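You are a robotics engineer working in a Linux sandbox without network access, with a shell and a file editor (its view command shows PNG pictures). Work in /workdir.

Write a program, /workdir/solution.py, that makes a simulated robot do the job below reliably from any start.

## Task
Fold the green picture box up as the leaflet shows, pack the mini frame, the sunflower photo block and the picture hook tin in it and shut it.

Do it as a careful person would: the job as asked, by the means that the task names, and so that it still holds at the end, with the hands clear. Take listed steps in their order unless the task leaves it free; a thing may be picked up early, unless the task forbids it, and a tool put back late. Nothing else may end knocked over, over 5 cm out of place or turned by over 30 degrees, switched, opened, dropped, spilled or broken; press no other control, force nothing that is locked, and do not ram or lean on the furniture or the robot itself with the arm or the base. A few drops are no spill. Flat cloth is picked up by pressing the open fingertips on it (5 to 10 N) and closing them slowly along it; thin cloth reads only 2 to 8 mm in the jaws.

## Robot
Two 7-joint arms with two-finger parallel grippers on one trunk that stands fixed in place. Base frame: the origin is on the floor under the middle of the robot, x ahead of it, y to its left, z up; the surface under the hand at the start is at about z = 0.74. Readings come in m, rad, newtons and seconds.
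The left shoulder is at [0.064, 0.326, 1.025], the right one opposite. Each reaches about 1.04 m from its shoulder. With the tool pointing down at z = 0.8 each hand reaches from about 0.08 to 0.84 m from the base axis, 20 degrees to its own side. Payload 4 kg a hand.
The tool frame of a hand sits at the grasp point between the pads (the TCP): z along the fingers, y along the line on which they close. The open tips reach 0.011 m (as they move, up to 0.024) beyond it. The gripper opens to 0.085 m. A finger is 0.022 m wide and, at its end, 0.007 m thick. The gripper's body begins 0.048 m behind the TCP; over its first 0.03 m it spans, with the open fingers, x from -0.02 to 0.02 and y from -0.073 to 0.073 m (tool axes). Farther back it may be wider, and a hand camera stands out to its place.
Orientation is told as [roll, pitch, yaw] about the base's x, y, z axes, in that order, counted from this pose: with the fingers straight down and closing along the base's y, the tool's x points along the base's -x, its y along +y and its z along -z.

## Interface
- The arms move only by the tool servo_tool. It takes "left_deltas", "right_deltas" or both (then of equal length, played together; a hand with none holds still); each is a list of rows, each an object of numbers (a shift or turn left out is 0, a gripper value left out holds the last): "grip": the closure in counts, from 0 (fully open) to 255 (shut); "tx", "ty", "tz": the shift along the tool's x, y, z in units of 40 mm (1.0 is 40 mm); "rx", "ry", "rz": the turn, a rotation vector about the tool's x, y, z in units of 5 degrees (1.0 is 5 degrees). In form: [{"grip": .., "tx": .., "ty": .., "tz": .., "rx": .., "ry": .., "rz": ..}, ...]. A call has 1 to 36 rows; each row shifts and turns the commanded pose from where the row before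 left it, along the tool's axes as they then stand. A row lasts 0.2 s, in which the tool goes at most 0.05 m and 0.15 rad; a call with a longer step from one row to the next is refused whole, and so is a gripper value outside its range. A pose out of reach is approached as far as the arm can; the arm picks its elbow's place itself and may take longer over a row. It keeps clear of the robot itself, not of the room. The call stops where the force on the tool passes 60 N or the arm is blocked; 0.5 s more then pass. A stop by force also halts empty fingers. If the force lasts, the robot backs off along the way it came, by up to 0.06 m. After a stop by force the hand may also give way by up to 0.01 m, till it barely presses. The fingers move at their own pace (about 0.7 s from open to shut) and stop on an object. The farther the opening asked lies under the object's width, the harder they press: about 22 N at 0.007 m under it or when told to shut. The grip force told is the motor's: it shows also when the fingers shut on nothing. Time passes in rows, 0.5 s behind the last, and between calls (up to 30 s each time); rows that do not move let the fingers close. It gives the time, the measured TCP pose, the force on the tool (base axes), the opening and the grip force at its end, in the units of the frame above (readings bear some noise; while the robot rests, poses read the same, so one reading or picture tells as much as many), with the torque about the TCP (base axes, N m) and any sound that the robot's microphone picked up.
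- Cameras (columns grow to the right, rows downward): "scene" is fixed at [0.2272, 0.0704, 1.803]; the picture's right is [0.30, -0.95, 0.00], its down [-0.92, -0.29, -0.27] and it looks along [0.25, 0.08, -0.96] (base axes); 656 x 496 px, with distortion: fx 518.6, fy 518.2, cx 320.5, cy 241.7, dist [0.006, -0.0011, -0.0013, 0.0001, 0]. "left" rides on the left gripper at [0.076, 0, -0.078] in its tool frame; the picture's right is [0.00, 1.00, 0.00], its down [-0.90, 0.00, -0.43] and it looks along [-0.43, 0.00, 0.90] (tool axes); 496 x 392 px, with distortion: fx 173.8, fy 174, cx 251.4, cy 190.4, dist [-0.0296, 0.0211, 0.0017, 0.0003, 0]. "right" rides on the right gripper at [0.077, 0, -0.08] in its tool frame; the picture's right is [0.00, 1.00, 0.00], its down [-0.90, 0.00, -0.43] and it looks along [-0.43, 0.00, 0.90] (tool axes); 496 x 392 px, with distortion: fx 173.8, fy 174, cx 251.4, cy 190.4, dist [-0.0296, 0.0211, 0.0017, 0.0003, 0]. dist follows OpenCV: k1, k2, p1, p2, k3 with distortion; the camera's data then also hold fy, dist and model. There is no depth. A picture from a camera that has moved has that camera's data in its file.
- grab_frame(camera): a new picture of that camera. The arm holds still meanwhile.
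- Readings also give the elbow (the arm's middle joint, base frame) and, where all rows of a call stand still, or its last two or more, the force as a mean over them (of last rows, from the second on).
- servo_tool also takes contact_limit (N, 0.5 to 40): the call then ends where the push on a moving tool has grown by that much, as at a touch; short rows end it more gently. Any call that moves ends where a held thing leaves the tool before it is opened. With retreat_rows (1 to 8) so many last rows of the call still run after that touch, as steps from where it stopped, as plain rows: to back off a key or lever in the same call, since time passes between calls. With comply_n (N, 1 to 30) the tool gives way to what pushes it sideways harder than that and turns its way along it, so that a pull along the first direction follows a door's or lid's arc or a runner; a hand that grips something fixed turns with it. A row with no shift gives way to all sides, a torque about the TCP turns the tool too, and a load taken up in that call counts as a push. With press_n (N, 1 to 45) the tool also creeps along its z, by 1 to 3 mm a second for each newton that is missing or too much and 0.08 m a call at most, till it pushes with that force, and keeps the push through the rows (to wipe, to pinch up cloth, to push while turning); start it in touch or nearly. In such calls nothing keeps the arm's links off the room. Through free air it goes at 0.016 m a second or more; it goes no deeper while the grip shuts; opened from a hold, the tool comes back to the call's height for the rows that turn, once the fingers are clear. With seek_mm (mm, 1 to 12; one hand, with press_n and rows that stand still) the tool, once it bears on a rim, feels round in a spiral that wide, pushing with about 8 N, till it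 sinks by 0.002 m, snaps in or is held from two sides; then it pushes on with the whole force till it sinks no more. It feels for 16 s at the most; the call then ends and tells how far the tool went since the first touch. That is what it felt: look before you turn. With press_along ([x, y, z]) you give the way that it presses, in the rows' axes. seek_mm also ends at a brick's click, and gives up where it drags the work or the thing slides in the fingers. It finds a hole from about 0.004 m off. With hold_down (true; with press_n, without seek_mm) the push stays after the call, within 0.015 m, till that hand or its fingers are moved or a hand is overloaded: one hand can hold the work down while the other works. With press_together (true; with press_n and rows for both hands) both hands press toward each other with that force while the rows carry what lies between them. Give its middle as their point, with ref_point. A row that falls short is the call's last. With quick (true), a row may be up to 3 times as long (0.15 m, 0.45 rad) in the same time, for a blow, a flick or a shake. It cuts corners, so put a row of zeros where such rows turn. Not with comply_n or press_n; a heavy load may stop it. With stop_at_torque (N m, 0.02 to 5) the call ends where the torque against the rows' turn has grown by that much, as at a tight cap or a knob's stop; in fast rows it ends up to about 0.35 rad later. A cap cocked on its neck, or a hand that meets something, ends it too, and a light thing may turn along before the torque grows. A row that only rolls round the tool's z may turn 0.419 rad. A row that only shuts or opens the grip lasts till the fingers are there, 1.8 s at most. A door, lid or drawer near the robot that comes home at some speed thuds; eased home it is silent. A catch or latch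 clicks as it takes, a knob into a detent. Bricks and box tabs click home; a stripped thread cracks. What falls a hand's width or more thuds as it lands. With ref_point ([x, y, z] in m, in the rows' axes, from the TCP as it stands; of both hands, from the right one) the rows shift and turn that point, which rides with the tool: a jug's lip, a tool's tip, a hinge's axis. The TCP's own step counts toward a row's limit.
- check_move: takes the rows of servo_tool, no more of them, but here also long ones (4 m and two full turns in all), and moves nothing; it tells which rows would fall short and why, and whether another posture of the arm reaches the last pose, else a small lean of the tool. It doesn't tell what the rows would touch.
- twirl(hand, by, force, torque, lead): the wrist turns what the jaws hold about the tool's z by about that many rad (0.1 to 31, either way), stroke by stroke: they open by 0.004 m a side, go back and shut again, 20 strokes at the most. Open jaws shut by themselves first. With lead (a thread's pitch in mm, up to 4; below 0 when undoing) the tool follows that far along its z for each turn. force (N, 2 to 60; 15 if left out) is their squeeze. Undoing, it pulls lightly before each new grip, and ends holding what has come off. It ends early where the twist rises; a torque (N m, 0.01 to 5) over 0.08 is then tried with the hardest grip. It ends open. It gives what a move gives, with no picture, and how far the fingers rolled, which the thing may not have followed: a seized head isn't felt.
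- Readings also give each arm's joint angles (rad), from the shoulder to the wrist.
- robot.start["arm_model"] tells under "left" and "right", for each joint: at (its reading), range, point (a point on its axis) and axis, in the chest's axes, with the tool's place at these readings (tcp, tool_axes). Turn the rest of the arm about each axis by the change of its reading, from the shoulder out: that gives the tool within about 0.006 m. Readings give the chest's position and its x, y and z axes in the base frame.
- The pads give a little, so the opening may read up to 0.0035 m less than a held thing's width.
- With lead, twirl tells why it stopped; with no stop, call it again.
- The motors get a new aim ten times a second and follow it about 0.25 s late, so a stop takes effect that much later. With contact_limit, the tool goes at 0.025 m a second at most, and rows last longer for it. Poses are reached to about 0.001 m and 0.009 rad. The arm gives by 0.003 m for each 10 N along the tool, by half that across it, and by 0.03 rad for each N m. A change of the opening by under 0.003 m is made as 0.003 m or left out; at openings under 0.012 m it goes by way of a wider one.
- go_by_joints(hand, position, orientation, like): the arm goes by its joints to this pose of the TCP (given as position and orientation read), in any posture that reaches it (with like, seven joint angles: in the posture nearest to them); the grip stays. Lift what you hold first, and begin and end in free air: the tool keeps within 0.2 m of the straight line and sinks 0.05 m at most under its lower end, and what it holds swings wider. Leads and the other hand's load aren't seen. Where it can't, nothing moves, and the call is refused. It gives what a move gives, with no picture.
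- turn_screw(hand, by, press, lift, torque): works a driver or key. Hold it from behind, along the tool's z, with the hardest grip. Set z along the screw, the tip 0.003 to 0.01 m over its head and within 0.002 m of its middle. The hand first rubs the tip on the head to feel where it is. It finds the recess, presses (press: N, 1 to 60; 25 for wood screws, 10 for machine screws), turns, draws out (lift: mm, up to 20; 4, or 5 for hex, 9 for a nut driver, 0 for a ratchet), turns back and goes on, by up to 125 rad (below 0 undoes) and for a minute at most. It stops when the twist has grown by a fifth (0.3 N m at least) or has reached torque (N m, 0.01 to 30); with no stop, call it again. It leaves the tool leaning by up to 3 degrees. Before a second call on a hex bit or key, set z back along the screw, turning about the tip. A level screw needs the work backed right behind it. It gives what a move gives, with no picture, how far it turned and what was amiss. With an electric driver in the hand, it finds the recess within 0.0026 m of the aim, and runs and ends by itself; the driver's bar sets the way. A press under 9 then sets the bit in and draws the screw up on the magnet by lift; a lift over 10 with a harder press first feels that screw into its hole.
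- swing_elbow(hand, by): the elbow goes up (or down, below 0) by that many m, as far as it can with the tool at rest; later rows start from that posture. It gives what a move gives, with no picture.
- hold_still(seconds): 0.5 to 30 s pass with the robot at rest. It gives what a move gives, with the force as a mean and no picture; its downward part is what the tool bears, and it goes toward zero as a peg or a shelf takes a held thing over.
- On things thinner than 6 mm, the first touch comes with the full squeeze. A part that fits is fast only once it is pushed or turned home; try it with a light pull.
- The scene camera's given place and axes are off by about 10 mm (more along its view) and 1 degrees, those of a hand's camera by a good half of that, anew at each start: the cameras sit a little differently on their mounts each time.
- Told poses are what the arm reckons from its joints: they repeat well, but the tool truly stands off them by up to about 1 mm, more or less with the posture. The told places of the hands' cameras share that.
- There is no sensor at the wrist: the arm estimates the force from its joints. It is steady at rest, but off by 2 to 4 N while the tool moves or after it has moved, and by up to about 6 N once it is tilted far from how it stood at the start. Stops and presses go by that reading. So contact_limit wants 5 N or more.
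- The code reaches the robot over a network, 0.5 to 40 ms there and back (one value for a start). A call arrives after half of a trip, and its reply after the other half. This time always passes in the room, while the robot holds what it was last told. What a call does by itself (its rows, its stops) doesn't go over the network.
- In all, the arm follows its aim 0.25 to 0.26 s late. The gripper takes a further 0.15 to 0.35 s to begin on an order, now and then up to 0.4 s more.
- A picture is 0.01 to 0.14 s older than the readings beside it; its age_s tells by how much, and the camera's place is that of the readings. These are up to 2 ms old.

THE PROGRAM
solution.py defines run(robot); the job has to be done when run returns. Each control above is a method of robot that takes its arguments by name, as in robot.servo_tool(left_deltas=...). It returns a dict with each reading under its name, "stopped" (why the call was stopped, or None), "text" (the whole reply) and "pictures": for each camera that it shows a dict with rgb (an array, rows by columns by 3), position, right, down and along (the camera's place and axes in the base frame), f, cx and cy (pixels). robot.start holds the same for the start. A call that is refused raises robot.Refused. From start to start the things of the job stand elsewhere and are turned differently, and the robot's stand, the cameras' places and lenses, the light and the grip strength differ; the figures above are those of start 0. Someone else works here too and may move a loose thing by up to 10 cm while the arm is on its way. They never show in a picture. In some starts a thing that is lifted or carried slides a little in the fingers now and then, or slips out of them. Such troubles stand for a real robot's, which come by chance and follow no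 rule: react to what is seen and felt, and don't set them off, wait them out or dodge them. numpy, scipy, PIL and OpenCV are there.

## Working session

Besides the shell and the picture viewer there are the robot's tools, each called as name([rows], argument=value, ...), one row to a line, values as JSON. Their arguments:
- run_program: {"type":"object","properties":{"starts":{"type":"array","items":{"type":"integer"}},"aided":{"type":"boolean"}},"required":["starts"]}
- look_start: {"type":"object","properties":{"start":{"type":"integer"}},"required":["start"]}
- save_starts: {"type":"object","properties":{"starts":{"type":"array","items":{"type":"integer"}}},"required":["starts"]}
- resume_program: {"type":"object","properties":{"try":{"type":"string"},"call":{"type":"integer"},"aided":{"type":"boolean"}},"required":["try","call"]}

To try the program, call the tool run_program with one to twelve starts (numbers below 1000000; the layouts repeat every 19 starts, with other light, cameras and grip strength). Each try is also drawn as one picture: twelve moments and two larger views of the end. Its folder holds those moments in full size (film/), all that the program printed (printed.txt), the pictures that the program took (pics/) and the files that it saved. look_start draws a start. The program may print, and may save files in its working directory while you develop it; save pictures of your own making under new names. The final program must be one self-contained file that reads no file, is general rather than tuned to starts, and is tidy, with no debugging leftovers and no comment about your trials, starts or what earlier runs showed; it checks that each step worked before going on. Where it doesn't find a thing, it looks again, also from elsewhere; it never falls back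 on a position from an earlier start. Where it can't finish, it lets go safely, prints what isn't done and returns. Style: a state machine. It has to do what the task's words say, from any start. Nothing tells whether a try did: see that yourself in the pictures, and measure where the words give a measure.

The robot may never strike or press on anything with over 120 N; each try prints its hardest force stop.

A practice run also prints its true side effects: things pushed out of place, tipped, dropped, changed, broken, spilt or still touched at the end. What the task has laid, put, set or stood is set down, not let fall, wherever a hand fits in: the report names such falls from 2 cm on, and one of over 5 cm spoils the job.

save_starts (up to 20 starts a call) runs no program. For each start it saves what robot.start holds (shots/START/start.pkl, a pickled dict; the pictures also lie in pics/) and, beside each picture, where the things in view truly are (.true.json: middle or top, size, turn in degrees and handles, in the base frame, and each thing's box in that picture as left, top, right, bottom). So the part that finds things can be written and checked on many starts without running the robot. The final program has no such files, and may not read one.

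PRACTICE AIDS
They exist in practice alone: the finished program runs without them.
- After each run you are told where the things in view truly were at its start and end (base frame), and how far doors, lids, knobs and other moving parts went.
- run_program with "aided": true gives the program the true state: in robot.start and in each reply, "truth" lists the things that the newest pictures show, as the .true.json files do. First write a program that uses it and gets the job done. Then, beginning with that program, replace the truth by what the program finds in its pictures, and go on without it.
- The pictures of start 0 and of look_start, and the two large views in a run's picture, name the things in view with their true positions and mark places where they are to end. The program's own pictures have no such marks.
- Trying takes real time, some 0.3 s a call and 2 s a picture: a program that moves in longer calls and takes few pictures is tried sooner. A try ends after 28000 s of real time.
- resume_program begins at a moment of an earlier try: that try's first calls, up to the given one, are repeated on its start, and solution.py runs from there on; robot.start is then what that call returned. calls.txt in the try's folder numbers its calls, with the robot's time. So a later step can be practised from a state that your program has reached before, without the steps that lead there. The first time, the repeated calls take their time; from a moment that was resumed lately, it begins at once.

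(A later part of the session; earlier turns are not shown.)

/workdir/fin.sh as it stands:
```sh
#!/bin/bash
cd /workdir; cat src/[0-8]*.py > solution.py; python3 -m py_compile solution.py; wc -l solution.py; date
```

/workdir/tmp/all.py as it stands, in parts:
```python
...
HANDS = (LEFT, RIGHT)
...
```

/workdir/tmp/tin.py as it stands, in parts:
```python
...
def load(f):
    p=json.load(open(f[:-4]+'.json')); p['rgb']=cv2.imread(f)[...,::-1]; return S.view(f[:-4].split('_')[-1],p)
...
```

```bash
cd /workdir; rm -rf tmp/src_v4; cp -r src tmp/src_v4; grep -h ">>" runs/076*/trace.txt runs/070*/trace.txt | sed 's/[-0-9.]\+/N/g; s/\[.*//' | sort | uniq -c | sort -rn | cut -c1-220 | head -20; cat > tmp/q13.py <<'E'
exec(open('dev/lib.py').read())
for d in sorted(glob.glob(f'runs/{sys.argv[1]}*')):
    L=pickle.load(open(d+'/locs.pkl','rb')); S=pickle.load(open(d+'/states.pkl','rb')); r=S[-1][2]['room']; o=[]; G=pickle.load(open(d+'/log.pkl','rb'))
    for l in L:
        if not l['true'][0]: continue
        e=np.linalg.norm(l['after'][0][0]-l['true'][0][0])*1000; st=[s[0] for s in S if s[1]<l['call']][-1]
        if e>3: o.append(f'{st}:{e:.1f}mm')
        for c in l['creases']:
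            for n in (c if isinstance(c,tuple) else (c,)):
                if abs(l['after'][1][n]-l['true'][1][n])>12: o.append(f"{n}={l['after'][1][n]}/{l['true'][1][n]:.0f}")
    print(d[9:],int(d.split('start')[1])%19,f"{r['edge']:.2f} {r['wall']:.2f}",f"F{max(np.linalg.norm(g[1][h+'_force']) for g in G for h in HANDS):.0f}",*o)
E
export OMP_NUM_THREADS=1 OPENBLAS_NUM_THREADS=1; python3 tmp/q13.py 076
```

```text
     99    >> left hand out of reach, approached as far as the arm can: row N 
     50    >> stopped in row N (right hand): the held thing left the tool; the commanded pose is now the measured one  
     31    >> stopped in row N (left hand): the held thing left the tool; the commanded pose is now the measured one 
     23    >> heard: click, click  
      1    >> stopped in row N (right hand): the force on the tool changed by as much as was asked; the commanded pose now lies on the row's line, as far along as the tool got  
start312 8 0.35 0.70 F41
start313 9 0.25 0.70 F39 SHUT:3.6mm
start317 13 0.40 0.65 F40
start327 4 0.35 0.74 F42
start332 9 0.25 0.70 F40
start339 16 0.35 0.70 F40
start351 9 0.25 0.69 F40
start356 14 0.25 0.65 F41
start370 9 0.25 0.70 F39
start394 14 0.25 0.64 F38
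start398 18 0.35 0.64 F41
start46 8 0.35 0.69 F38 PUT_IN:3.4mm
```

```bash
cd /workdir && diff -r src tmp/src_v4 && echo "src unchanged"; grep -B2 -A2 "changed by as much" runs/076*/trace.txt runs/070*/trace.txt | cut -c1-170; ./fin.sh && cp solution.py tmp/v4.py; echo "long lines: $(awk 'length>120' solution.py | wc -l)"; grep -nE "truth|pickle|open\(|debug|TODO|start [0-9]" solution.py; python3 -m pyflakes solution.py 2>&1 | head; grep -n "print(" solution.py; grep -n "#" solution.py | cut -c1-130
```

```text
src unchanged
runs/070_start63/trace.txt-258 632s put_in:1753  |r -38.0,40.1,27.1 F1,-1,2 g54.0
runs/070_start63/trace.txt-259 634s put_in:1755  |r -38.0,39.3,13.3 F0,-1,0 g54.0
runs/070_start63/trace.txt:   >> stopped in row 1 (right hand): the force on the tool changed by as much as was asked; the commanded pose now lies on the row's line, as f
runs/070_start63/trace.txt-260 635s put_in:1757  |r -38.1,39.3,15.3 F0,-1,1 g62.8
runs/070_start63/trace.txt-261 638s look_from:1480  |r -0.3,-49.4,98.4 F1,-1,1 g84.8
1794 solution.py
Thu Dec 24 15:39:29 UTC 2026
long lines: 0
python3.13: No module named pyflakes
1429:                print(f"Could not {state.value}: {trouble}")
1431:        print("The box is folded, packed and shut.")
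1444:        print("Not done: " + "; ".join(step.value for step in states[states.index(state):-1]) + ".")
1445:        print("Not packed: " + (", ".join(name for name in THINGS if name not in self.packed) or "nothing") + ".")
1461:                print(f"The {hand} hand did not come free: {trouble}")
18:# The box's frame lies on the table under the middle of its floor: x runs from the near side
19:# to the far side, y from the front wall to the back wall. Lengths in m, angles in degrees.
43:# ---------------------------------------------------------------- geometry
88:# A TCP pose in the base frame, with the opening and the force that the tips are to exert.
130:# ---------------------------------------------------------------- arms
391:# ---------------------------------------------------------------- the box
393:# A panel's own frame lies in the middle of its crease: x along the crease, y toward the free
394:# edge, z out of the inner face. place and turn give that frame in the parent's when flat.
485:# ---------------------------------------------------------------- seeing
719:# ---------------------------------------------------------------- the things to pack
721:# A berth is the thing's place in the box. A sketch of its top is painted patch over patch, in
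722:# mm from its middle: an oblong as (half width, lowest y, highest y), a disc as (radius, middle).
723:# Its back has one plain colour.
826:# ---------------------------------------------------------------- the room
897:# ---------------------------------------------------------------- handwork
1239:# ---------------------------------------------------------------- planning
1327:# turn is about the upright, lean about the line on which the jaws close, slant across it.
1376:# ---------------------------------------------------------------- the job
1463:    # ---- looking
1502:    # ---- common moves
1529:    # ---- the tray
1642:    # ---- the lid
1689:    # ---- packing
1773:    # ---- shutting
```

run_program(starts=[5000,5001,5002,5003,5004,5005,5006,5007,5008,5009,5010,5011])

```text
start 5000: the program ran to its end; ended at 761 s after 333 calls; force stops 0; side effects: none; picture: runs/077_start5000/film.png
truly, at the start (base frame, m): green picture box middle [0.533, 0.106, 0.741], turned 3.0 degrees; mini frame middle [0.491, -0.18, 0.748], turned -103.0 degrees; green picture box inside top [0.533, 0.108, 0.743], turned 3.0 degrees; sunflower photo block middle [0.765, -0.099, 0.748], turned -86.0 degrees; picture hook tin middle [0.789, -0.248, 0.748], turned -133.0 degrees; green picture box back wall middle [0.527, 0.234, 0.741], turned to -0.0 degrees (shut 90.0, open 0.0); green picture box left back ear middle [0.404, 0.227, 0.741], turned to 0.0 degrees (shut 90.0, open 0.0); green picture box left side middle [0.41, 0.1, 0.741], turned to 0.0 degrees (shut 90.0, open 0.0); green picture box right back ear middle [0.65, 0.239, 0.741], turned to 0.0 degrees (shut 90.0, open 0.0); green picture box inner wall middle [0.542, -0.081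, 0.741], turned to 0.0 degrees (shut 90.0, open 0.0); green picture box lid middle [0.521, 0.357, 0.741], turned to 0.0 degrees (shut 90.0, open 0.0); green picture box right side middle [0.656, 0.112, 0.741], turned to 0.0 degrees (shut 90.0, open 0.0); green picture box wall top middle [0.541, -0.052, 0.741], turned to -0.0 degrees (shut 90.0, open 0.0); green picture box left lid wing middle [0.408, 0.355, 0.741], turned to 0.0 degrees (shut 90.0, open 0.0); green picture box left front ear middle [0.417, -0.027, 0.741], turned to -0.0 degrees (shut 90.0, open 0.0); green picture box right lid wing middle [0.634, 0.366, 0.741], turned to 0.0 degrees (shut 90.0, open 0.0)
truly, at the end (base frame, m): green picture box wall top middle [0.533, -0.068, 0.795], turned to 88.5 degrees (shut 90.0, open 0.0); green picture box lid middle [0.533, 0.037, 0.792], turned to 92.9 degrees (shut 90.0, open 0.0); green picture box front wall middle [0.533, -0.071, 0.768], turned to 89.5 degrees (shut 90.0, open 0.0); green picture box inner wall middle [0.533, -0.064, 0.769], turned to 90.8 degrees (shut 90.0, open 0.0); green picture box back wall middle [0.533, 0.133, 0.768], turned to 88.8 degrees (shut 90.0, open 0.0); green picture box lid flap middle [0.533, -0.06, 0.767], turned to 86.9 degrees (shut 90.0, open 0.0); green picture box right front ear middle [0.6, -0.068, 0.768], turned to 89.6 degrees (shut 90.0, open 0.0); green picture box right lid wing middle [0.625, 0.034, 0.77], turned to 88.0 degrees (shut 90.0, open 0.0); green picture box right side middle [0.629, 0.031, 0.768], turned to 89.5 degrees (shut 90.0, open 0.0); green picture box left side middle [0.436, 0.031, 0.768], turned to 89.5 degrees (shut 90.0, open 0.0); mantel clock middle [0.75, -0.445,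 0.809], turned -90.0 degrees; green picture box leaflet middle [0.913, 0.206, 0.873], turned -79.0 degrees
truly, parts that move: green picture box back wall turns from 90 (shut) to 0 (open) degrees: -0 at the start, -0.5 to 89.1 on the way, 88.8 at the end; green picture box left back ear turns from 90 (shut) to 0 (open) degrees: 0 at the start, -27.9 to 155.2 on the way, 89.5 at the end; green picture box left side turns from 90 (shut) to 0 (open) degrees: 0 at the start, 0 to 146.8 on the way, 89.5 at the end; green picture box right back ear turns from 90 (shut) to 0 (open) degrees: 0 at the start, -25 to 151.8 on the way, 89.5 at the end; green picture box inner wall turns from 90 (shut) to 0 (open) degrees: 0 at the start, 0 to 120 on the way, 90.8 at the end; green picture box lid turns from 90 (shut) to 0 (open) degrees: 0 at the start, -0.2 to 92.9 on the way, 92.9 at the end; green picture box right side turns from 90 (shut) to 0 (open) degrees: 0 at the start, 0 to 145.3 on the way, 89.5 at the end; green picture box wall top turns from 90 (shut) to 0 (open) degrees: -0 at the start, -0 to 93.8 on the way, 88.5 at the end
The box is folded, packed and shut.

start 5001: the program ran to its end; ended at 777 s after 338 calls; force stops 0; side effects: none; picture: runs/077_start5001/film.png
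truly, at the start (base frame, m): green picture box middle [0.597, 0.294, 0.741], turned -7.0 degrees; mini frame middle [0.484, -0.004, 0.748], turned 146.0 degrees; green picture box inside top [0.597, 0.296, 0.743], turned -7.0 degrees; sunflower photo block middle [0.636, -0.077, 0.748], turned -18.0 degrees; picture hook tin middle [0.804, -0.032, 0.748], turned 157.0 degrees; green picture box left side middle [0.475, 0.31, 0.741], turned to 0.0 degrees (shut 90.0, open 0.0); green picture box left front ear middle [0.458, 0.183, 0.741], turned to -0.0 degrees (shut 90.0, open 0.0); minute hand middle [0.667, -0.304, 0.826], turned to 0.0 degrees (shut 0.0, open 360.0); green picture box front wall middle [0.58, 0.167, 0.741], turned to -0.0 degrees (shut 90.0, open 0.0); green picture box inner wall middle [0.573, 0.108, 0.741], turned to 0.0 degrees (shut 90.0, open 0.0); green picture box left back ear middle [0.492, 0.436, 0.741], turned to 0.0 degrees (shut 90.0, open 0.0); green picture box wall top middle [0.576, 0.137, 0.741], turned to -0.0 degrees (shut 90.0, open 0.0); mantel clock middle [0.7, -0.295, 0.809], turned -90.0 degrees; green picture box back wall middle [0.614, 0.421, 0.741], turned to -0.0 degrees (shut 90.0, open 0.0); winding key middle [0.75, -0.295, 0.818], turned to 0.0 degrees (shut 0.0, open 360.0); green picture box right side middle [0.719, 0.278, 0.741], turned to 0.0 degrees (shut 90.0, open 0.0)
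truly, at the end (base frame, m): green picture box wall top middle [0.473, 0.095, 0.795], turned to 87.1 degrees (shut 90.0, open 0.0); green picture box lid middle [0.497, 0.197, 0.793], turned to 92.9 degrees (shut 90.0, open 0.0); green picture box front wall middle [0.473, 0.091, 0.768], turned to 89.5 degrees (shut 90.0, open 0.0); green picture box inner wall middle [0.474, 0.098, 0.769], turned to 92.2 degrees (shut 90.0, open 0.0); green picture box lid flap middle [0.475, 0.103, 0.769], turned to 87.0 degrees (shut 90.0, open 0.0); green picture box back wall middle [0.519, 0.29, 0.768], turned to 88.0 degrees (shut 90.0, open 0.0); green picture box right lid wing middle [0.585, 0.173, 0.772], turned to 93.0 degrees (shut 90.0, open 0.0); green picture box left lid wing middle [0.408, 0.215, 0.772], turned to 93.0 degrees (shut 90.0, open 0.0); green picture box right side middle [0.59, 0.169, 0.768], turned to 89.4 degrees (shut 90.0, open 0.0); green picture box left side middle [0.401, 0.213, 0.768], turned to 89.4 degrees (shut 90.0, open 0.0); green picture box leaflet middle [0.896, 0.293, 0.873], turned -96.0 degrees; mantel clock middle [0.7, -0.295, 0.809], turned -90.0 degrees
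truly, parts that move: green picture box left side turns from 90 (shut) to 0 (open) degrees: 0 at the start, 0 to 145.6 on the way, 89.4 at the end; green picture box left front ear turns from 90 (shut) to 0 (open) degrees: -0 at the start, -26 to 146.4 on the way, 89.6 at the end; minute hand turns from 0 (shut) to 360 (open) degrees: 0 at the start, 0 to 0 on the way, 0 at the end; green picture box front wall turns from 90 (shut) to 0 (open) degrees: -0 at the start, -0 to 93.2 on the way, 89.5 at the end; green picture box inner wall turns from 90 (shut) to 0 (open) degrees: 0 at the start, 0 to 119.3 on the way, 92.2 at the end; green picture box left back ear turns from 90 (shut) to 0 (open) degrees: 0 at the start, -26 to 155.6 on the way, 89.5 at the end; green picture box wall top turns from 90 (shut) to 0 (open) degrees: -0 at the start, -0 to 90.9 on the way, 87.1 at the end; green picture box back wall turns from 90 (shut) to 0 (open) degrees: -0 at the start, -0.6 to 88.5 on the way, 88 at the end
The box is folded, packed and shut.

start 5002: the program ran to its end; ended at 789 s after 344 calls; force stops 0; side effects: none; picture: runs/077_start5002/film.png
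truly, at the start (base frame, m): green picture box middle [0.647, 0.175, 0.741], turned 17.0 degrees; mini frame middle [0.537, -0.145, 0.748], turned 138.0 degrees; green picture box inside top [0.647, 0.177, 0.743], turned 17.0 degrees; sunflower photo block middle [0.647, -0.092, 0.748], turned 87.0 degrees; picture hook tin middle [0.75, -0.118, 0.748], turned -48.0 degrees; green picture box left back ear middle [0.492, 0.261, 0.741], turned to 0.0 degrees (shut 90.0, open 0.0); green picture box left side middle [0.529, 0.139, 0.741], turned to 0.0 degrees (shut 90.0, open 0.0); green picture box back wall middle [0.609, 0.298, 0.741], turned to -0.0 degrees (shut 90.0, open 0.0); green picture box left lid wing middle [0.464, 0.385, 0.741], turned to 0.0 degrees (shut 90.0, open 0.0); green picture box lid middle [0.573, 0.415, 0.741], turned to 0.0 degrees (shut 90.0, open 0.0); green picture box left front ear middle [0.567, 0.017, 0.741], turned to -0.0 degrees (shut 90.0, open 0.0); green picture box right back ear middle [0.727, 0.334, 0.741], turned to 0.0 degrees (shut 90.0, open 0.0); green picture box front wall middle [0.685, 0.053, 0.741], turned to -0.0 degrees (shut 90.0, open 0.0); green picture box right side middle [0.765, 0.212, 0.741], turned to 0.0 degrees (shut 90.0, open 0.0); green picture box inner wall middle [0.703, -0.004, 0.741], turned to 0.0 degrees (shut 90.0, open 0.0); mantel clock middle [0.8, -0.345, 0.809], turned -90.0 degrees
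truly, at the end (base frame, m): green picture box wall top middle [0.628, 0.063, 0.795], turned to 87.4 degrees (shut 90.0, open 0.0); green picture box lid middle [0.597, 0.164, 0.792], turned to 93.8 degrees (shut 90.0, open 0.0); green picture box front wall middle [0.629, 0.06, 0.768], turned to 89.5 degrees (shut 90.0, open 0.0); green picture box inner wall middle [0.627, 0.067, 0.769], turned to 91.9 degrees (shut 90.0, open 0.0); green picture box lid flap middle [0.625, 0.071, 0.767], turned to 86.0 degrees (shut 90.0, open 0.0); green picture box back wall middle [0.569, 0.255, 0.768], turned to 87.8 degrees (shut 90.0, open 0.0); green picture box right front ear middle [0.692, 0.082, 0.768], turned to 89.6 degrees (shut 90.0, open 0.0); green picture box right lid wing middle [0.684, 0.187, 0.771], turned to 94.9 degrees (shut 90.0, open 0.0); green picture box left lid wing middle [0.511, 0.135, 0.771], turned to 94.1 degrees (shut 90.0, open 0.0); green picture box right side middle [0.692, 0.185, 0.768], turned to 89.5 degrees (shut 90.0, open 0.0); green picture box left side middle [0.506, 0.129, 0.768], turned to 89.5 degrees (shut 90.0, open 0.0); green picture box leaflet middle [0.987, 0.179, 0.873], turned -77.0 degrees; mantel clock middle [0.8, -0.345, 0.809], turned -90.0 degrees; winding key middle [0.85, -0.345, 0.818], turned to 0.0 degrees (shut 0.0, open 360.0)
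truly, parts that move: green picture box left back ear turns from 90 (shut) to 0 (open) degrees: 0 at the start, -26.4 to 153.8 on the way, 89.5 at the end; green picture box left side turns from 90 (shut) to 0 (open) degrees: 0 at the start, 0 to 145.8 on the way, 89.5 at the end; green picture box back wall turns from 90 (shut) to 0 (open) degrees: -0 at the start, -0.3 to 89.5 on the way, 87.8 at the end; green picture box left lid wing turns from 90 (shut) to 0 (open) degrees: 0 at the start, -0.4 to 159.9 on the way, 94.1 at the end; green picture box lid turns from 90 (shut) to 0 (open) degrees: 0 at the start, -0.2 to 93.8 on the way, 93.8 at the end; green picture box left front ear turns from 90 (shut) to 0 (open) degrees: -0 at the start, -26.4 to 146.3 on the way, 89.6 at the end; green picture box right back ear turns from 90 (shut) to 0 (open) degrees: 0 at the start, -18.8 to 152.2 on the way, 89.7 at the end; green picture box front wall turns from 90 (shut) to 0 (open) degrees: -0 at the start, -0 to 93.3 on the way, 89.5 at the end
Could not fold the near side up: stopped in row 3 (right hand): the arm was blocked; the commanded pose is now the measured one
The box is folded, packed and shut.

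start 5003: the program ran to its end; ended at 782 s after 332 calls; force stops 0; side effects: none; picture: runs/077_start5003/film.png
truly, at the start (base frame, m): green picture box middle [0.626, 0.141, 0.741], turned 10.0 degrees; mini frame middle [0.525, -0.208, 0.748], turned -82.0 degrees; green picture box inside top [0.626, 0.142, 0.743], turned 10.0 degrees; sunflower photo block middle [0.731, -0.229, 0.748], turned -123.0 degrees; picture hook tin middle [0.502, -0.111, 0.748], turned -25.0 degrees; green picture box left back ear middle [0.483, 0.245, 0.741], turned to 0.0 degrees (shut 90.0, open 0.0); green picture box left side middle [0.505, 0.119, 0.741], turned to 0.0 degrees (shut 90.0, open 0.0); green picture box back wall middle [0.603, 0.267, 0.741], turned to -0.0 degrees (shut 90.0, open 0.0); green picture box left lid wing middle [0.47, 0.372, 0.741], turned to 0.0 degrees (shut 90.0, open 0.0); green picture box lid middle [0.582, 0.388, 0.741], turned to 0.0 degrees (shut 90.0, open 0.0); green picture box left front ear middle [0.527, -0.006, 0.741], turned to -0.0 degrees (shut 90.0, open 0.0); green picture box right back ear middle [0.725, 0.288, 0.741], turned to 0.0 degrees (shut 90.0, open 0.0); green picture box front wall middle [0.649, 0.014, 0.741], turned to -0.0 degrees (shut 90.0, open 0.0); green picture box right side middle [0.747, 0.162, 0.741], turned to 0.0 degrees (shut 90.0, open 0.0); green picture box right lid wing middle [0.692, 0.412, 0.741], turned to 0.0 degrees (shut 90.0, open 0.0); green picture box inner wall middle [0.659, -0.044, 0.741], turned to 0.0 degrees (shut 90.0, open 0.0)
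truly, at the end (base frame, m): green picture box wall top middle [0.527, -0.058, 0.795], turned to 88.1 degrees (shut 90.0, open 0.0); green picture box lid middle [0.554, 0.044, 0.792], turned to 92.6 degrees (shut 90.0, open 0.0); green picture box front wall middle [0.527, -0.061, 0.768], turned to 89.5 degrees (shut 90.0, open 0.0); green picture box inner wall middle [0.528, -0.054, 0.769], turned to 91.2 degrees (shut 90.0, open 0.0); green picture box lid flap middle [0.529, -0.05, 0.768], turned to 87.2 degrees (shut 90.0, open 0.0); green picture box back wall middle [0.579, 0.136, 0.768], turned to 88.7 degrees (shut 90.0, open 0.0); green picture box right front ear middle [0.593, -0.075, 0.768], turned to 89.6 degrees (shut 90.0, open 0.0); green picture box left lid wing middle [0.465, 0.064, 0.771], turned to 92.2 degrees (shut 90.0, open 0.0); green picture box right lid wing middle [0.641, 0.017, 0.771], turned to 92.3 degrees (shut 90.0, open 0.0); green picture box left side middle [0.459, 0.062, 0.768], turned to 89.4 degrees (shut 90.0, open 0.0); green picture box right side middle [0.646, 0.013, 0.768], turned to 89.4 degrees (shut 90.0, open 0.0); green picture box leaflet middle [0.948, 0.169, 0.873], turned -97.0 degrees; mantel clock middle [0.75, -0.445, 0.809], turned -90.0 degrees
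truly, parts that move: green picture box left back ear turns from 90 (shut) to 0 (open) degrees: 0 at the start, -27.9 to 157.5 on the way, 89.5 at the end; green picture box left side turns from 90 (shut) to 0 (open) degrees: 0 at the start, 0 to 146.7 on the way, 89.4 at the end; green picture box back wall turns from 90 (shut) to 0 (open) degrees: -0 at the start, -0.3 to 89.1 on the way, 88.7 at the end; green picture box left lid wing turns from 90 (shut) to 0 (open) degrees: 0 at the start, -0.5 to 158.8 on the way, 92.2 at the end; green picture box lid turns from 90 (shut) to 0 (open) degrees: 0 at the start, -0.2 to 92.6 on the way, 92.6 at the end; green picture box left front ear turns from 90 (shut) to 0 (open) degrees: -0 at the start, -27.9 to 145.5 on the way, 89.6 at the end; green picture box right back ear turns from 90 (shut) to 0 (open) degrees: 0 at the start, -24.6 to 150.8 on the way, 89.5 at the end; green picture box front wall turns from 90 (shut) to 0 (open) degrees: -0 at the start, -0 to 92.9 on the way, 89.5 at the end
The box is folded, packed and shut.

start 5004: the program ran to its end; ended at 775 s after 335 calls; force stops 0; side effects: none; picture: runs/077_start5004/film.png
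truly, at the start (base frame, m): green picture box middle [0.503, 0.269, 0.741], turned 13.0 degrees; mini frame middle [0.482, -0.156, 0.748], turned 107.0 degrees; green picture box inside top [0.503, 0.271, 0.743], turned 13.0 degrees; sunflower photo block middle [0.694, -0.084, 0.748], turned 87.0 degrees; picture hook tin middle [0.554, -0.049, 0.748], turned 126.0 degrees; green picture box left side middle [0.383, 0.241, 0.741], turned to 0.0 degrees (shut 90.0, open 0.0); green picture box back wall middle [0.474, 0.394, 0.741], turned to -0.0 degrees (shut 90.0, open 0.0); green picture box front wall middle [0.532, 0.144, 0.741], turned to -0.0 degrees (shut 90.0, open 0.0); green picture box right side middle [0.623, 0.297, 0.741], turned to 0.0 degrees (shut 90.0, open 0.0); green picture box left back ear middle [0.354, 0.365, 0.741], turned to 0.0 degrees (shut 90.0, open 0.0); green picture box left front ear middle [0.412, 0.117, 0.741], turned to -0.0 degrees (shut 90.0, open 0.0); green picture box wall top middle [0.539, 0.115, 0.741], turned to -0.0 degrees (shut 90.0, open 0.0); green picture box inner wall middle [0.546, 0.087, 0.741], turned to -0.0 degrees (shut 90.0, open 0.0); green picture box right back ear middle [0.594, 0.421, 0.741], turned to 0.0 degrees (shut 90.0, open 0.0); green picture box right front ear middle [0.652, 0.173, 0.741], turned to -0.0 degrees (shut 90.0, open 0.0); green picture box lid middle [0.446, 0.514, 0.741], turned to -0.0 degrees (shut 90.0, open 0.0)
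truly, at the end (base frame, m): green picture box wall top middle [0.551, 0.05, 0.794], turned to 91.0 degrees (shut 90.0, open 0.0); green picture box lid middle [0.535, 0.154, 0.791], turned to 93.1 degrees (shut 90.0, open 0.0); green picture box front wall middle [0.552, 0.047, 0.768], turned to 89.5 degrees (shut 90.0, open 0.0); green picture box inner wall middle [0.55, 0.054, 0.768], turned to 88.2 degrees (shut 90.0, open 0.0); green picture box lid flap middle [0.55, 0.058, 0.766], turned to 86.9 degrees (shut 90.0, open 0.0); green picture box back wall middle [0.52, 0.249, 0.768], turned to 88.8 degrees (shut 90.0, open 0.0); green picture box left lid wing middle [0.446, 0.137, 0.77], turned to 93.2 degrees (shut 90.0, open 0.0); green picture box right lid wing middle [0.625, 0.165, 0.77], turned to 94.4 degrees (shut 90.0, open 0.0); green picture box left side middle [0.44, 0.133, 0.768], turned to 89.5 degrees (shut 90.0, open 0.0); green picture box right side middle [0.631, 0.162, 0.768], turned to 89.5 degrees (shut 90.0, open 0.0); mantel clock middle [0.7, -0.345, 0.809], turned -90.0 degrees; green picture box leaflet middle [0.889, 0.274, 0.873], turned -76.0 degrees
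truly, parts that move: green picture box left side turns from 90 (shut) to 0 (open) degrees: 0 at the start, 0 to 145.8 on the way, 89.5 at the end; green picture box back wall turns from 90 (shut) to 0 (open) degrees: -0 at the start, -1.1 to 90.5 on the way, 88.8 at the end; green picture box front wall turns from 90 (shut) to 0 (open) degrees: -0 at the start, -0 to 93.6 on the way, 89.5 at the end; green picture box right side turns from 90 (shut) to 0 (open) degrees: 0 at the start, 0 to 143.1 on the way, 89.5 at the end; green picture box left back ear turns from 90 (shut) to 0 (open) degrees: 0 at the start, -26.5 to 153.4 on the way, 89.5 at the end; green picture box left front ear turns from 90 (shut) to 0 (open) degrees: -0 at the start, -26.5 to 145.7 on the way, 89.6 at the end; green picture box wall top turns from 90 (shut) to 0 (open) degrees: -0 at the start, -0 to 98.2 on the way, 91 at the end; green picture box inner wall turns from 90 (shut) to 0 (open) degrees: -0 at the start, -0 to 109.8 on the way, 88.2 at the end
The box is folded, packed and shut.

start 5005: the program ran to its end; ended at 779 s after 335 calls; force stops 0; side effects: none; picture: runs/077_start5005/film.png
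truly, at the start (base frame, m): green picture box middle [0.521, 0.24, 0.741], turned 22.0 degrees; mini frame middle [0.439, -0.12, 0.748], turned -73.0 degrees; green picture box inside top [0.521, 0.242, 0.743], turned 22.0 degrees; sunflower photo block middle [0.411, -0.007, 0.748], turned -160.0 degrees; picture hook tin middle [0.679, -0.094, 0.748], turned 25.0 degrees; green picture box back wall middle [0.474, 0.359, 0.741], turned to -0.0 degrees (shut 90.0, open 0.0); green picture box right side middle [0.636, 0.286, 0.741], turned to 0.0 degrees (shut 90.0, open 0.0); green picture box right back ear middle [0.589, 0.404, 0.741], turned to 0.0 degrees (shut 90.0, open 0.0); green picture box left side middle [0.407, 0.195, 0.741], turned to 0.0 degrees (shut 90.0, open 0.0); green picture box left back ear middle [0.36, 0.314, 0.741], turned to 0.0 degrees (shut 90.0, open 0.0); green picture box front wall middle [0.568, 0.121, 0.741], turned to -0.0 degrees (shut 90.0, open 0.0); green picture box lid middle [0.429, 0.474, 0.741], turned to 0.0 degrees (shut 90.0, open 0.0); green picture box right front ear middle [0.682, 0.167, 0.741], turned to -0.0 degrees (shut 90.0, open 0.0); green picture box wall top middle [0.579, 0.093, 0.741], turned to -0.0 degrees (shut 90.0, open 0.0); green picture box right lid wing middle [0.532, 0.519, 0.741], turned to 0.0 degrees (shut 90.0, open 0.0); green picture box left front ear middle [0.454, 0.076, 0.741], turned to -0.0 degrees (shut 90.0, open 0.0)
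truly, at the end (base frame, m): green picture box middle [0.51, 0.163, 0.741], turned -23.0 degrees; green picture box wall top middle [0.472, 0.072, 0.794], turned to 90.6 degrees (shut 90.0, open 0.0); green picture box lid middle [0.513, 0.169, 0.792], turned to 92.9 degrees (shut 90.0, open 0.0); green picture box front wall middle [0.47, 0.069, 0.768], turned to 89.5 degrees (shut 90.0, open 0.0); green picture box inner wall middle [0.473, 0.076, 0.768], turned to 88.6 degrees (shut 90.0, open 0.0); green picture box lid flap middle [0.475, 0.08, 0.767], turned to 87.0 degrees (shut 90.0, open 0.0); green picture box back wall middle [0.551, 0.257, 0.768], turned to 88.7 degrees (shut 90.0, open 0.0); green picture box right lid wing middle [0.595, 0.13, 0.771], turned to 93.0 degrees (shut 90.0, open 0.0); green picture box left lid wing middle [0.428, 0.202, 0.771], turned to 91.8 degrees (shut 90.0, open 0.0); green picture box right side middle [0.599, 0.125, 0.768], turned to 89.5 degrees (shut 90.0, open 0.0); green picture box left side middle [0.421, 0.201, 0.768], turned to 89.5 degrees (shut 90.0, open 0.0); green picture box leaflet middle [0.829, 0.242, 0.873], turned -88.0 degrees
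truly, parts that move: green picture box back wall turns from 90 (shut) to 0 (open) degrees: -0 at the start, -0.7 to 89.9 on the way, 88.7 at the end; green picture box right side turns from 90 (shut) to 0 (open) degrees: 0 at the start, 0 to 144.4 on the way, 89.5 at the end; green picture box right back ear turns from 90 (shut) to 0 (open) degrees: 0 at the start, -22.4 to 151.5 on the way, 89.5 at the end; green picture box left side turns from 90 (shut) to 0 (open) degrees: 0 at the start, 0 to 146.8 on the way, 89.5 at the end; green picture box left back ear turns from 90 (shut) to 0 (open) degrees: 0 at the start, -27.9 to 153.6 on the way, 89.5 at the end; green picture box front wall turns from 90 (shut) to 0 (open) degrees: -0 at the start, -0 to 93.6 on the way, 89.5 at the end; green picture box lid turns from 90 (shut) to 0 (open) degrees: 0 at the start, -0.3 to 92.9 on the way, 92.9 at the end; green picture box right front ear turns from 90 (shut) to 0 (open) degrees: -0 at the start, -22.5 to 145.7 on the way, 89.6 at the end
The box is folded, packed and shut.

start 5006: the program ran to its end; ended at 768 s after 333 calls; force stops 0; side effects: none; picture: runs/077_start5006/film.png
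truly, at the start (base frame, m): green picture box middle [0.442, 0.236, 0.741], turned -18.0 degrees; mini frame middle [0.641, -0.14, 0.748], turned -137.0 degrees; green picture box inside top [0.443, 0.238, 0.743], turned -18.0 degrees; sunflower photo block middle [0.386, -0.121, 0.748], turned 110.0 degrees; picture hook tin middle [0.474, -0.119, 0.748], turned 168.0 degrees; second hand middle [0.566, -0.345, 0.831], turned to -0.0 degrees (shut 0.0, open 360.0); hour hand middle [0.568, -0.34, 0.822], turned to -0.0 degrees (shut 0.0, open 360.0); minute hand middle [0.567, -0.354, 0.826], turned to 0.0 degrees (shut 0.0, open 360.0); mantel clock middle [0.6, -0.345, 0.809], turned -90.0 degrees; green picture box right side middle [0.559, 0.198, 0.741], turned to 0.0 degrees (shut 90.0, open 0.0); small spray bottle trigger middle [0.779, -0.341, 0.92], turned to -0.0 degrees (shut 0.0, open 20.0); green picture box back wall middle [0.483, 0.358, 0.741], turned to -0.0 degrees (shut 90.0, open 0.0); green picture box leaflet middle [0.736, 0.175, 0.873], turned -86.0 degrees; green picture box right back ear middle [0.599, 0.319, 0.741], turned to 0.0 degrees (shut 90.0, open 0.0); green picture box front wall middle [0.402, 0.115, 0.741], turned to -0.0 degrees (shut 90.0, open 0.0); green picture box right front ear middle [0.519, 0.077, 0.741], turned to -0.0 degrees (shut 90.0, open 0.0)
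truly, at the end (base frame, m): green picture box middle [0.468, 0.125, 0.741], turned 1.0 degrees; green picture box wall top middle [0.471, 0.026, 0.795], turned to 86.8 degrees (shut 90.0, open 0.0); green picture box lid middle [0.468, 0.132, 0.793], turned to 92.9 degrees (shut 90.0, open 0.0); green picture box front wall middle [0.471, 0.023, 0.768], turned to 89.5 degrees (shut 90.0, open 0.0); green picture box inner wall middle [0.471, 0.03, 0.769], turned to 92.4 degrees (shut 90.0, open 0.0); green picture box lid flap middle [0.47, 0.035, 0.77], turned to 86.9 degrees (shut 90.0, open 0.0); green picture box back wall middle [0.466, 0.228, 0.768], turned to 87.7 degrees (shut 90.0, open 0.0); green picture box right front ear middle [0.538, 0.028, 0.768], turned to 89.6 degrees (shut 90.0, open 0.0); green picture box right lid wing middle [0.559, 0.131, 0.772], turned to 92.7 degrees (shut 90.0, open 0.0); green picture box left lid wing middle [0.378, 0.127, 0.772], turned to 93.9 degrees (shut 90.0, open 0.0); green picture box right side middle [0.565, 0.127, 0.768], turned to 89.3 degrees (shut 90.0, open 0.0); green picture box left side middle [0.372, 0.123, 0.768], turned to 89.3 degrees (shut 90.0, open 0.0); green picture box leaflet middle [0.736, 0.175, 0.873], turned -86.0 degrees; second hand middle [0.566, -0.345, 0.831], turned to -0.0 degrees (shut 0.0, open 360.0); hour hand middle [0.568, -0.34, 0.822], turned to -0.0 degrees (shut 0.0, open 360.0); minute hand middle [0.567, -0.354, 0.826], turned to 0.0 degrees (shut 0.0, open 360.0)
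truly, parts that move: second hand turns from 0 (shut) to 360 (open) degrees: -0 at the start, -0 to -0 on the way, -0 at the end; hour hand turns from 0 (shut) to 360 (open) degrees: -0 at the start, -0 to -0 on the way, -0 at the end; minute hand turns from 0 (shut) to 360 (open) degrees: 0 at the start, 0 to 0 on the way, 0 at the end; green picture box right side turns from 90 (shut) to 0 (open) degrees: 0 at the start, 0 to 145.1 on the way, 89.3 at the end; small spray bottle trigger turns from 0 (shut) to 20 (open) degrees: -0 at the start, -0 to -0 on the way, -0 at the end; green picture box back wall turns from 90 (shut) to 0 (open) degrees: -0 at the start, -0.6 to 88.9 on the way, 87.7 at the end; green picture box right back ear turns from 90 (shut) to 0 (open) degrees: 0 at the start, -24.5 to 153.2 on the way, 89.5 at the end; green picture box front wall turns from 90 (shut) to 0 (open) degrees: -0 at the start, -0 to 92.7 on the way, 89.5 at the end
The box is folded, packed and shut.

start 5007: the program ran to its end; ended at 765 s after 335 calls; force stops 0; side effects: none; picture: runs/077_start5007/film.png
truly, at the start (base frame, m): green picture box middle [0.545, 0.139, 0.741], turned 11.0 degrees; mini frame middle [0.379, -0.264, 0.748], turned 94.0 degrees; green picture box inside top [0.545, 0.14, 0.743], turned 11.0 degrees; sunflower photo block middle [0.523, -0.263, 0.748], turned 89.0 degrees; picture hook tin middle [0.624, -0.259, 0.748], turned 84.0 degrees; green picture box left side middle [0.424, 0.115, 0.741], turned to 0.0 degrees (shut 90.0, open 0.0); green picture box left back ear middle [0.4, 0.24, 0.741], turned to 0.0 degrees (shut 90.0, open 0.0); mantel clock middle [0.65, -0.445, 0.809], turned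 -90.0 degrees; green picture box left front ear middle [0.449, -0.01, 0.741], turned to -0.0 degrees (shut 90.0, open 0.0); green picture box back wall middle [0.52, 0.265, 0.741], turned to -0.0 degrees (shut 90.0, open 0.0); green picture box front wall middle [0.57, 0.013, 0.741], turned to -0.0 degrees (shut 90.0, open 0.0); green picture box wall top middle [0.575, -0.017, 0.741], turned to -0.0 degrees (shut 90.0, open 0.0); green picture box right side middle [0.666, 0.162, 0.741], turned to 0.0 degrees (shut 90.0, open 0.0); green picture box inner wall middle [0.581, -0.045, 0.741], turned to 0.0 degrees (shut 90.0, open 0.0); green picture box left lid wing middle [0.385, 0.367, 0.741], turned to 0.0 degrees (shut 90.0, open 0.0); green picture box right back ear middle [0.641, 0.287, 0.741], turned to 0.0 degrees (shut 90.0, open 0.0)
truly, at the end (base frame, m): green picture box wall top middle [0.461, -0.05, 0.795], turned to 88.4 degrees (shut 90.0, open 0.0); green picture box lid middle [0.493, 0.051, 0.792], turned to 93.5 degrees (shut 90.0, open 0.0); green picture box front wall middle [0.46, -0.053, 0.768], turned to 89.5 degrees (shut 90.0, open 0.0); green picture box inner wall middle [0.462, -0.046, 0.769], turned to 90.9 degrees (shut 90.0, open 0.0); green picture box lid flap middle [0.463, -0.042, 0.768], turned to 86.2 degrees (shut 90.0, open 0.0); green picture box back wall middle [0.523, 0.142, 0.768], turned to 87.7 degrees (shut 90.0, open 0.0); green picture box left lid wing middle [0.407, 0.076, 0.771], turned to 94.6 degrees (shut 90.0, open 0.0); green picture box right lid wing middle [0.578, 0.02, 0.771], turned to 94.7 degrees (shut 90.0, open 0.0); green picture box left side middle [0.399, 0.074, 0.768], turned to 89.5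 degrees (shut 90.0, open 0.0); green picture box right side middle [0.583, 0.014, 0.768], turned to 89.5 degrees (shut 90.0, open 0.0); green picture box leaflet middle [0.85, 0.147, 0.873], turned -85.0 degrees; mantel clock middle [0.65, -0.445, 0.809], turned -90.0 degrees
truly, parts that move: green picture box left side turns from 90 (shut) to 0 (open) degrees: 0 at the start, 0 to 144.6 on the way, 89.5 at the end; green picture box left back ear turns from 90 (shut) to 0 (open) degrees: 0 at the start, -23.3 to 155.7 on the way, 89.5 at the end; green picture box left front ear turns from 90 (shut) to 0 (open) degrees: -0 at the start, -23.3 to 144.3 on the way, 89.6 at the end; green picture box back wall turns from 90 (shut) to 0 (open) degrees: -0 at the start, -0.7 to 87.9 on the way, 87.7 at the end; green picture box front wall turns from 90 (shut) to 0 (open) degrees: -0 at the start, -0 to 93.4 on the way, 89.5 at the end; green picture box wall top turns from 90 (shut) to 0 (open) degrees: -0 at the start, -0 to 93.8 on the way, 88.4 at the end; green picture box right side turns from 90 (shut) to 0 (open) degrees: 0 at the start, 0 to 144.5 on the way, 89.5 at the end; green picture box inner wall turns from 90 (shut) to 0 (open) degrees: 0 at the start, 0 to 121.6 on the way, 90.9 at the end
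The box is folded, packed and shut.

start 5008: the program ran to its end; ended at 794 s after 349 calls; force stops 1, the hardest at 60 N; side effects: none; picture: runs/077_start5008/film.png
truly, at the start (base frame, m): green picture box middle [0.576, 0.144, 0.741], turned -1.0 degrees; mini frame middle [0.767, -0.085, 0.748], turned -109.0 degrees; green picture box inside top [0.576, 0.146, 0.743], turned -1.0 degrees; sunflower photo block middle [0.544, -0.168, 0.748], turned -52.0 degrees; picture hook tin middle [0.65, -0.166, 0.748], turned 13.0 degrees; green picture box left side middle [0.453, 0.146, 0.741], turned to 0.0 degrees (shut 90.0, open 0.0); green picture box left back ear middle [0.455, 0.274, 0.741], turned to 0.0 degrees (shut 90.0, open 0.0); green picture box back wall middle [0.578, 0.273, 0.741], turned to -0.0 degrees (shut 90.0, open 0.0); green picture box left front ear middle [0.451, 0.019, 0.741], turned to -0.0 degrees (shut 90.0, open 0.0); green picture box front wall middle [0.574, 0.016, 0.741], turned to -0.0 degrees (shut 90.0, open 0.0); green picture box right side middle [0.699, 0.143, 0.741], turned to 0.0 degrees (shut 90.0, open 0.0); green picture box wall top middle [0.574, -0.014, 0.741], turned to -0.0 degrees (shut 90.0, open 0.0); green picture box right back ear middle [0.701, 0.27, 0.741], turned to 0.0 degrees (shut 90.0, open 0.0); green picture box inner wall middle [0.573, -0.043, 0.741], turned to 0.0 degrees (shut 90.0, open 0.0); green picture box lid middle [0.58, 0.396, 0.741], turned to 0.0 degrees (shut 90.0, open 0.0); green picture box left lid wing middle [0.467, 0.401, 0.741], turned to 0.0 degrees (shut 90.0, open 0.0)
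truly, at the end (base frame, m): green picture box middle [0.543, 0.094, 0.741], turned -9.0 degrees; green picture box wall top middle [0.526, -0.003, 0.795], turned to 88.0 degrees (shut 90.0, open 0.0); green picture box lid middle [0.544, 0.1, 0.793], turned to 92.6 degrees (shut 90.0, open 0.0); green picture box front wall middle [0.526, -0.007, 0.768], turned to 89.5 degrees (shut 90.0, open 0.0); green picture box inner wall middle [0.527, 0.0, 0.769], turned to 91.2 degrees (shut 90.0, open 0.0); green picture box lid flap middle [0.528, 0.004, 0.768], turned to 87.4 degrees (shut 90.0, open 0.0); green picture box back wall middle [0.559, 0.195, 0.768], turned to 88.6 degrees (shut 90.0, open 0.0); green picture box right front ear middle [0.593, -0.014, 0.768], turned to 89.6 degrees (shut 90.0, open 0.0); green picture box right lid wing middle [0.633, 0.082, 0.771], turned to 91.8 degrees (shut 90.0, open 0.0); green picture box left lid wing middle [0.452, 0.112, 0.771], turned to 90.5 degrees (shut 90.0, open 0.0); green picture box right side middle [0.638, 0.078, 0.768], turned to 89.4 degrees (shut 90.0, open 0.0); green picture box left side middle [0.447, 0.11, 0.768], turned to 89.4 degrees (shut 90.0, open 0.0); green picture box leaflet middle [0.881, 0.194, 0.873], turned -98.0 degrees
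truly, parts that move: green picture box left side turns from 90 (shut) to 0 (open) degrees: 0 at the start, 0 to 144.6 on the way, 89.4 at the end; green picture box left back ear turns from 90 (shut) to 0 (open) degrees: 0 at the start, -23.2 to 154.7 on the way, 89.5 at the end; green picture box back wall turns from 90 (shut) to 0 (open) degrees: -0 at the start, -0.4 to 89.4 on the way, 88.6 at the end; green picture box left front ear turns from 90 (shut) to 0 (open) degrees: -0 at the start, -23.2 to 144.9 on the way, 89.6 at the end; green picture box front wall turns from 90 (shut) to 0 (open) degrees: -0 at the start, -0 to 93.4 on the way, 89.5 at the end; green picture box right side turns from 90 (shut) to 0 (open) degrees: 0 at the start, 0 to 144.9 on the way, 89.4 at the end; green picture box wall top turns from 90 (shut) to 0 (open) degrees: -0 at the start, -0 to 93.6 on the way, 88 at the end; green picture box right back ear turns from 90 (shut) to 0 (open) degrees: 0 at the start, -24 to 150 on the way, 89.5 at the end
Could not fold the back ears in: stopped in row 7 (right hand): the force on the tool passed its limit at 60 N (the readings are from after the stop); the commanded pose is now the measured one
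The box is folded, packed and shut.

start 5009: the program ran to its end; ended at 780 s after 337 calls; force stops 0; side effects: none; picture: runs/077_start5009/film.png
truly, at the start (base frame, m): green picture box middle [0.598, 0.225, 0.741], turned 26.0 degrees; mini frame middle [0.654, -0.105, 0.748], turned 11.0 degrees; green picture box inside top [0.598, 0.226, 0.743], turned 26.0 degrees; sunflower photo block middle [0.495, -0.104, 0.748], turned -10.0 degrees; picture hook tin middle [0.459, -0.009, 0.748], turned 38.0 degrees; green picture box left back ear middle [0.432, 0.286, 0.741], turned to 0.0 degrees (shut 90.0, open 0.0); green picture box left side middle [0.487, 0.171, 0.741], turned to 0.0 degrees (shut 90.0, open 0.0); green picture box back wall middle [0.543, 0.34, 0.741], turned to -0.0 degrees (shut 90.0, open 0.0); green picture box left lid wing middle [0.386, 0.406, 0.741], turned to 0.0 degrees (shut 90.0, open 0.0); green picture box left front ear middle [0.543, 0.057, 0.741], turned to -0.0 degrees (shut 90.0, open 0.0); green picture box lid middle [0.49, 0.451, 0.741], turned to 0.0 degrees (shut 90.0, open 0.0); green picture box front wall middle [0.654, 0.109, 0.741], turned to -0.0 degrees (shut 90.0, open 0.0); green picture box right back ear middle [0.654, 0.393, 0.741], turned to 0.0 degrees (shut 90.0, open 0.0); green picture box right side middle [0.709, 0.278, 0.741], turned to 0.0 degrees (shut 90.0, open 0.0); green picture box wall top middle [0.667, 0.082, 0.741], turned to -0.0 degrees (shut 90.0, open 0.0); green picture box inner wall middle [0.68, 0.056, 0.741], turned to -0.0 degrees (shut 90.0, open 0.0)
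truly, at the end (base frame, m): green picture box middle [0.546, 0.138, 0.741], turned -9.0 degrees; green picture box wall top middle [0.53, 0.041, 0.795], turned to 87.8 degrees (shut 90.0, open 0.0); green picture box lid middle [0.546, 0.144, 0.792], turned to 91.9 degrees (shut 90.0, open 0.0); green picture box front wall middle [0.529, 0.038, 0.768], turned to 89.5 degrees (shut 90.0, open 0.0); green picture box inner wall middle [0.53, 0.045, 0.769], turned to 91.4 degrees (shut 90.0, open 0.0); green picture box lid flap middle [0.531, 0.049, 0.767], turned to 88.3 degrees (shut 90.0, open 0.0); green picture box back wall middle [0.562, 0.239, 0.768], turned to 89.8 degrees (shut 90.0, open 0.0); green picture box right front ear middle [0.596, 0.03, 0.768], turned to 89.6 degrees (shut 90.0, open 0.0); green picture box right lid wing middle [0.635, 0.126, 0.771], turned to 93.3 degrees (shut 90.0, open 0.0); green picture box left lid wing middle [0.457, 0.155, 0.771], turned to 96.2 degrees (shut 90.0, open 0.0); green picture box right side middle [0.641, 0.123, 0.768], turned to 89.4 degrees (shut 90.0, open 0.0); green picture box left side middle [0.45, 0.154, 0.768], turned to 89.4 degrees (shut 90.0, open 0.0); green picture box leaflet middle [0.937, 0.183, 0.873], turned -78.0 degrees; mantel clock middle [0.75, -0.345, 0.809], turned -90.0 degrees
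truly, parts that move: green picture box left back ear turns from 90 (shut) to 0 (open) degrees: 0 at the start, -27.9 to 155.4 on the way, 89.6 at the end; green picture box left side turns from 90 (shut) to 0 (open) degrees: 0 at the start, 0 to 146.6 on the way, 89.4 at the end; green picture box back wall turns from 90 (shut) to 0 (open) degrees: -0 at the start, -1 to 90.5 on the way, 89.8 at the end; green picture box left lid wing turns from 90 (shut) to 0 (open) degrees: 0 at the start, -0.2 to 162.8 on the way, 96.2 at the end; green picture box left front ear turns from 90 (shut) to 0 (open) degrees: -0 at the start, -27.9 to 146.9 on the way, 89.6 at the end; green picture box lid turns from 90 (shut) to 0 (open) degrees: 0 at the start, -0.3 to 91.9 on the way, 91.9 at the end; green picture box front wall turns from 90 (shut) to 0 (open) degrees: -0 at the start, -0 to 93.1 on the way, 89.5 at the end; green picture box right back ear turns from 90 (shut) to 0 (open) degrees: 0 at the start, -21.1 to 150.9 on the way, 89.6 at the end
The box is folded, packed and shut.

start 5010: the program ran to its end; ended at 771 s after 330 calls; force stops 0; side effects: none; picture: runs/077_start5010/film.png
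truly, at the start (base frame, m): green picture box middle [0.561, 0.14, 0.741], turned 21.0 degrees; mini frame middle [0.492, -0.173, 0.748], turned -128.0 degrees; green picture box inside top [0.56, 0.141, 0.743], turned 21.0 degrees; sunflower photo block middle [0.681, -0.121, 0.748], turned -176.0 degrees; picture hook tin middle [0.785, -0.135, 0.748], turned -40.0 degrees; green picture box back wall middle [0.515, 0.26, 0.741], turned to -0.0 degrees (shut 90.0, open 0.0); green picture box left back ear middle [0.401, 0.215, 0.741], turned to 0.0 degrees (shut 90.0, open 0.0); green picture box left side middle [0.446, 0.096, 0.741], turned to 0.0 degrees (shut 90.0, open 0.0); green picture box right back ear middle [0.631, 0.302, 0.741], turned to 0.0 degrees (shut 90.0, open 0.0); green picture box lid middle [0.472, 0.375, 0.741], turned to 0.0 degrees (shut 90.0, open 0.0); green picture box left front ear middle [0.491, -0.023, 0.741], turned to -0.0 degrees (shut 90.0, open 0.0); green picture box right side middle [0.676, 0.183, 0.741], turned to 0.0 degrees (shut 90.0, open 0.0); green picture box left lid wing middle [0.365, 0.338, 0.741], turned to 0.0 degrees (shut 90.0, open 0.0); green picture box inner wall middle [0.627, -0.036, 0.741], turned to -0.0 degrees (shut 90.0, open 0.0); green picture box front wall middle [0.606, 0.02, 0.741], turned to -0.0 degrees (shut 90.0, open 0.0); green picture box wall top middle [0.617, -0.008, 0.741], turned to -0.0 degrees (shut 90.0, open 0.0)
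truly, at the end (base frame, m): green picture box wall top middle [0.543, -0.023, 0.794], turned to 92.2 degrees (shut 90.0, open 0.0); green picture box lid middle [0.536, 0.082, 0.791], turned to 94.1 degrees (shut 90.0, open 0.0); green picture box front wall middle [0.543, -0.027, 0.768], turned to 89.5 degrees (shut 90.0, open 0.0); green picture box inner wall middle [0.543, -0.02, 0.768], turned to 87.0 degrees (shut 90.0, open 0.0); green picture box back wall middle [0.529, 0.177, 0.768], turned to 87.7 degrees (shut 90.0, open 0.0); green picture box lid flap middle [0.542, -0.015, 0.766], turned to 85.6 degrees (shut 90.0, open 0.0); green picture box right front ear middle [0.61, -0.019, 0.768], turned to 89.6 degrees (shut 90.0, open 0.0); green picture box right lid wing middle [0.627, 0.085, 0.77], turned to 92.7 degrees (shut 90.0, open 0.0); green picture box left lid wing middle [0.444, 0.073, 0.77], turned to 88.4 degrees (shut 90.0, open 0.0); green picture box right side middle [0.633, 0.081, 0.768], turned to 89.6 degrees (shut 90.0, open 0.0); green picture box left side middle [0.44, 0.068, 0.768], turned to 89.6 degrees (shut 90.0, open 0.0); mantel clock middle [0.75, -0.395, 0.809], turned -90.0 degrees; green picture box leaflet middle [0.921, 0.175, 0.873], turned -75.0 degrees; winding key middle [0.8, -0.395, 0.818], turned to 0.0 degrees (shut 0.0, open 360.0)
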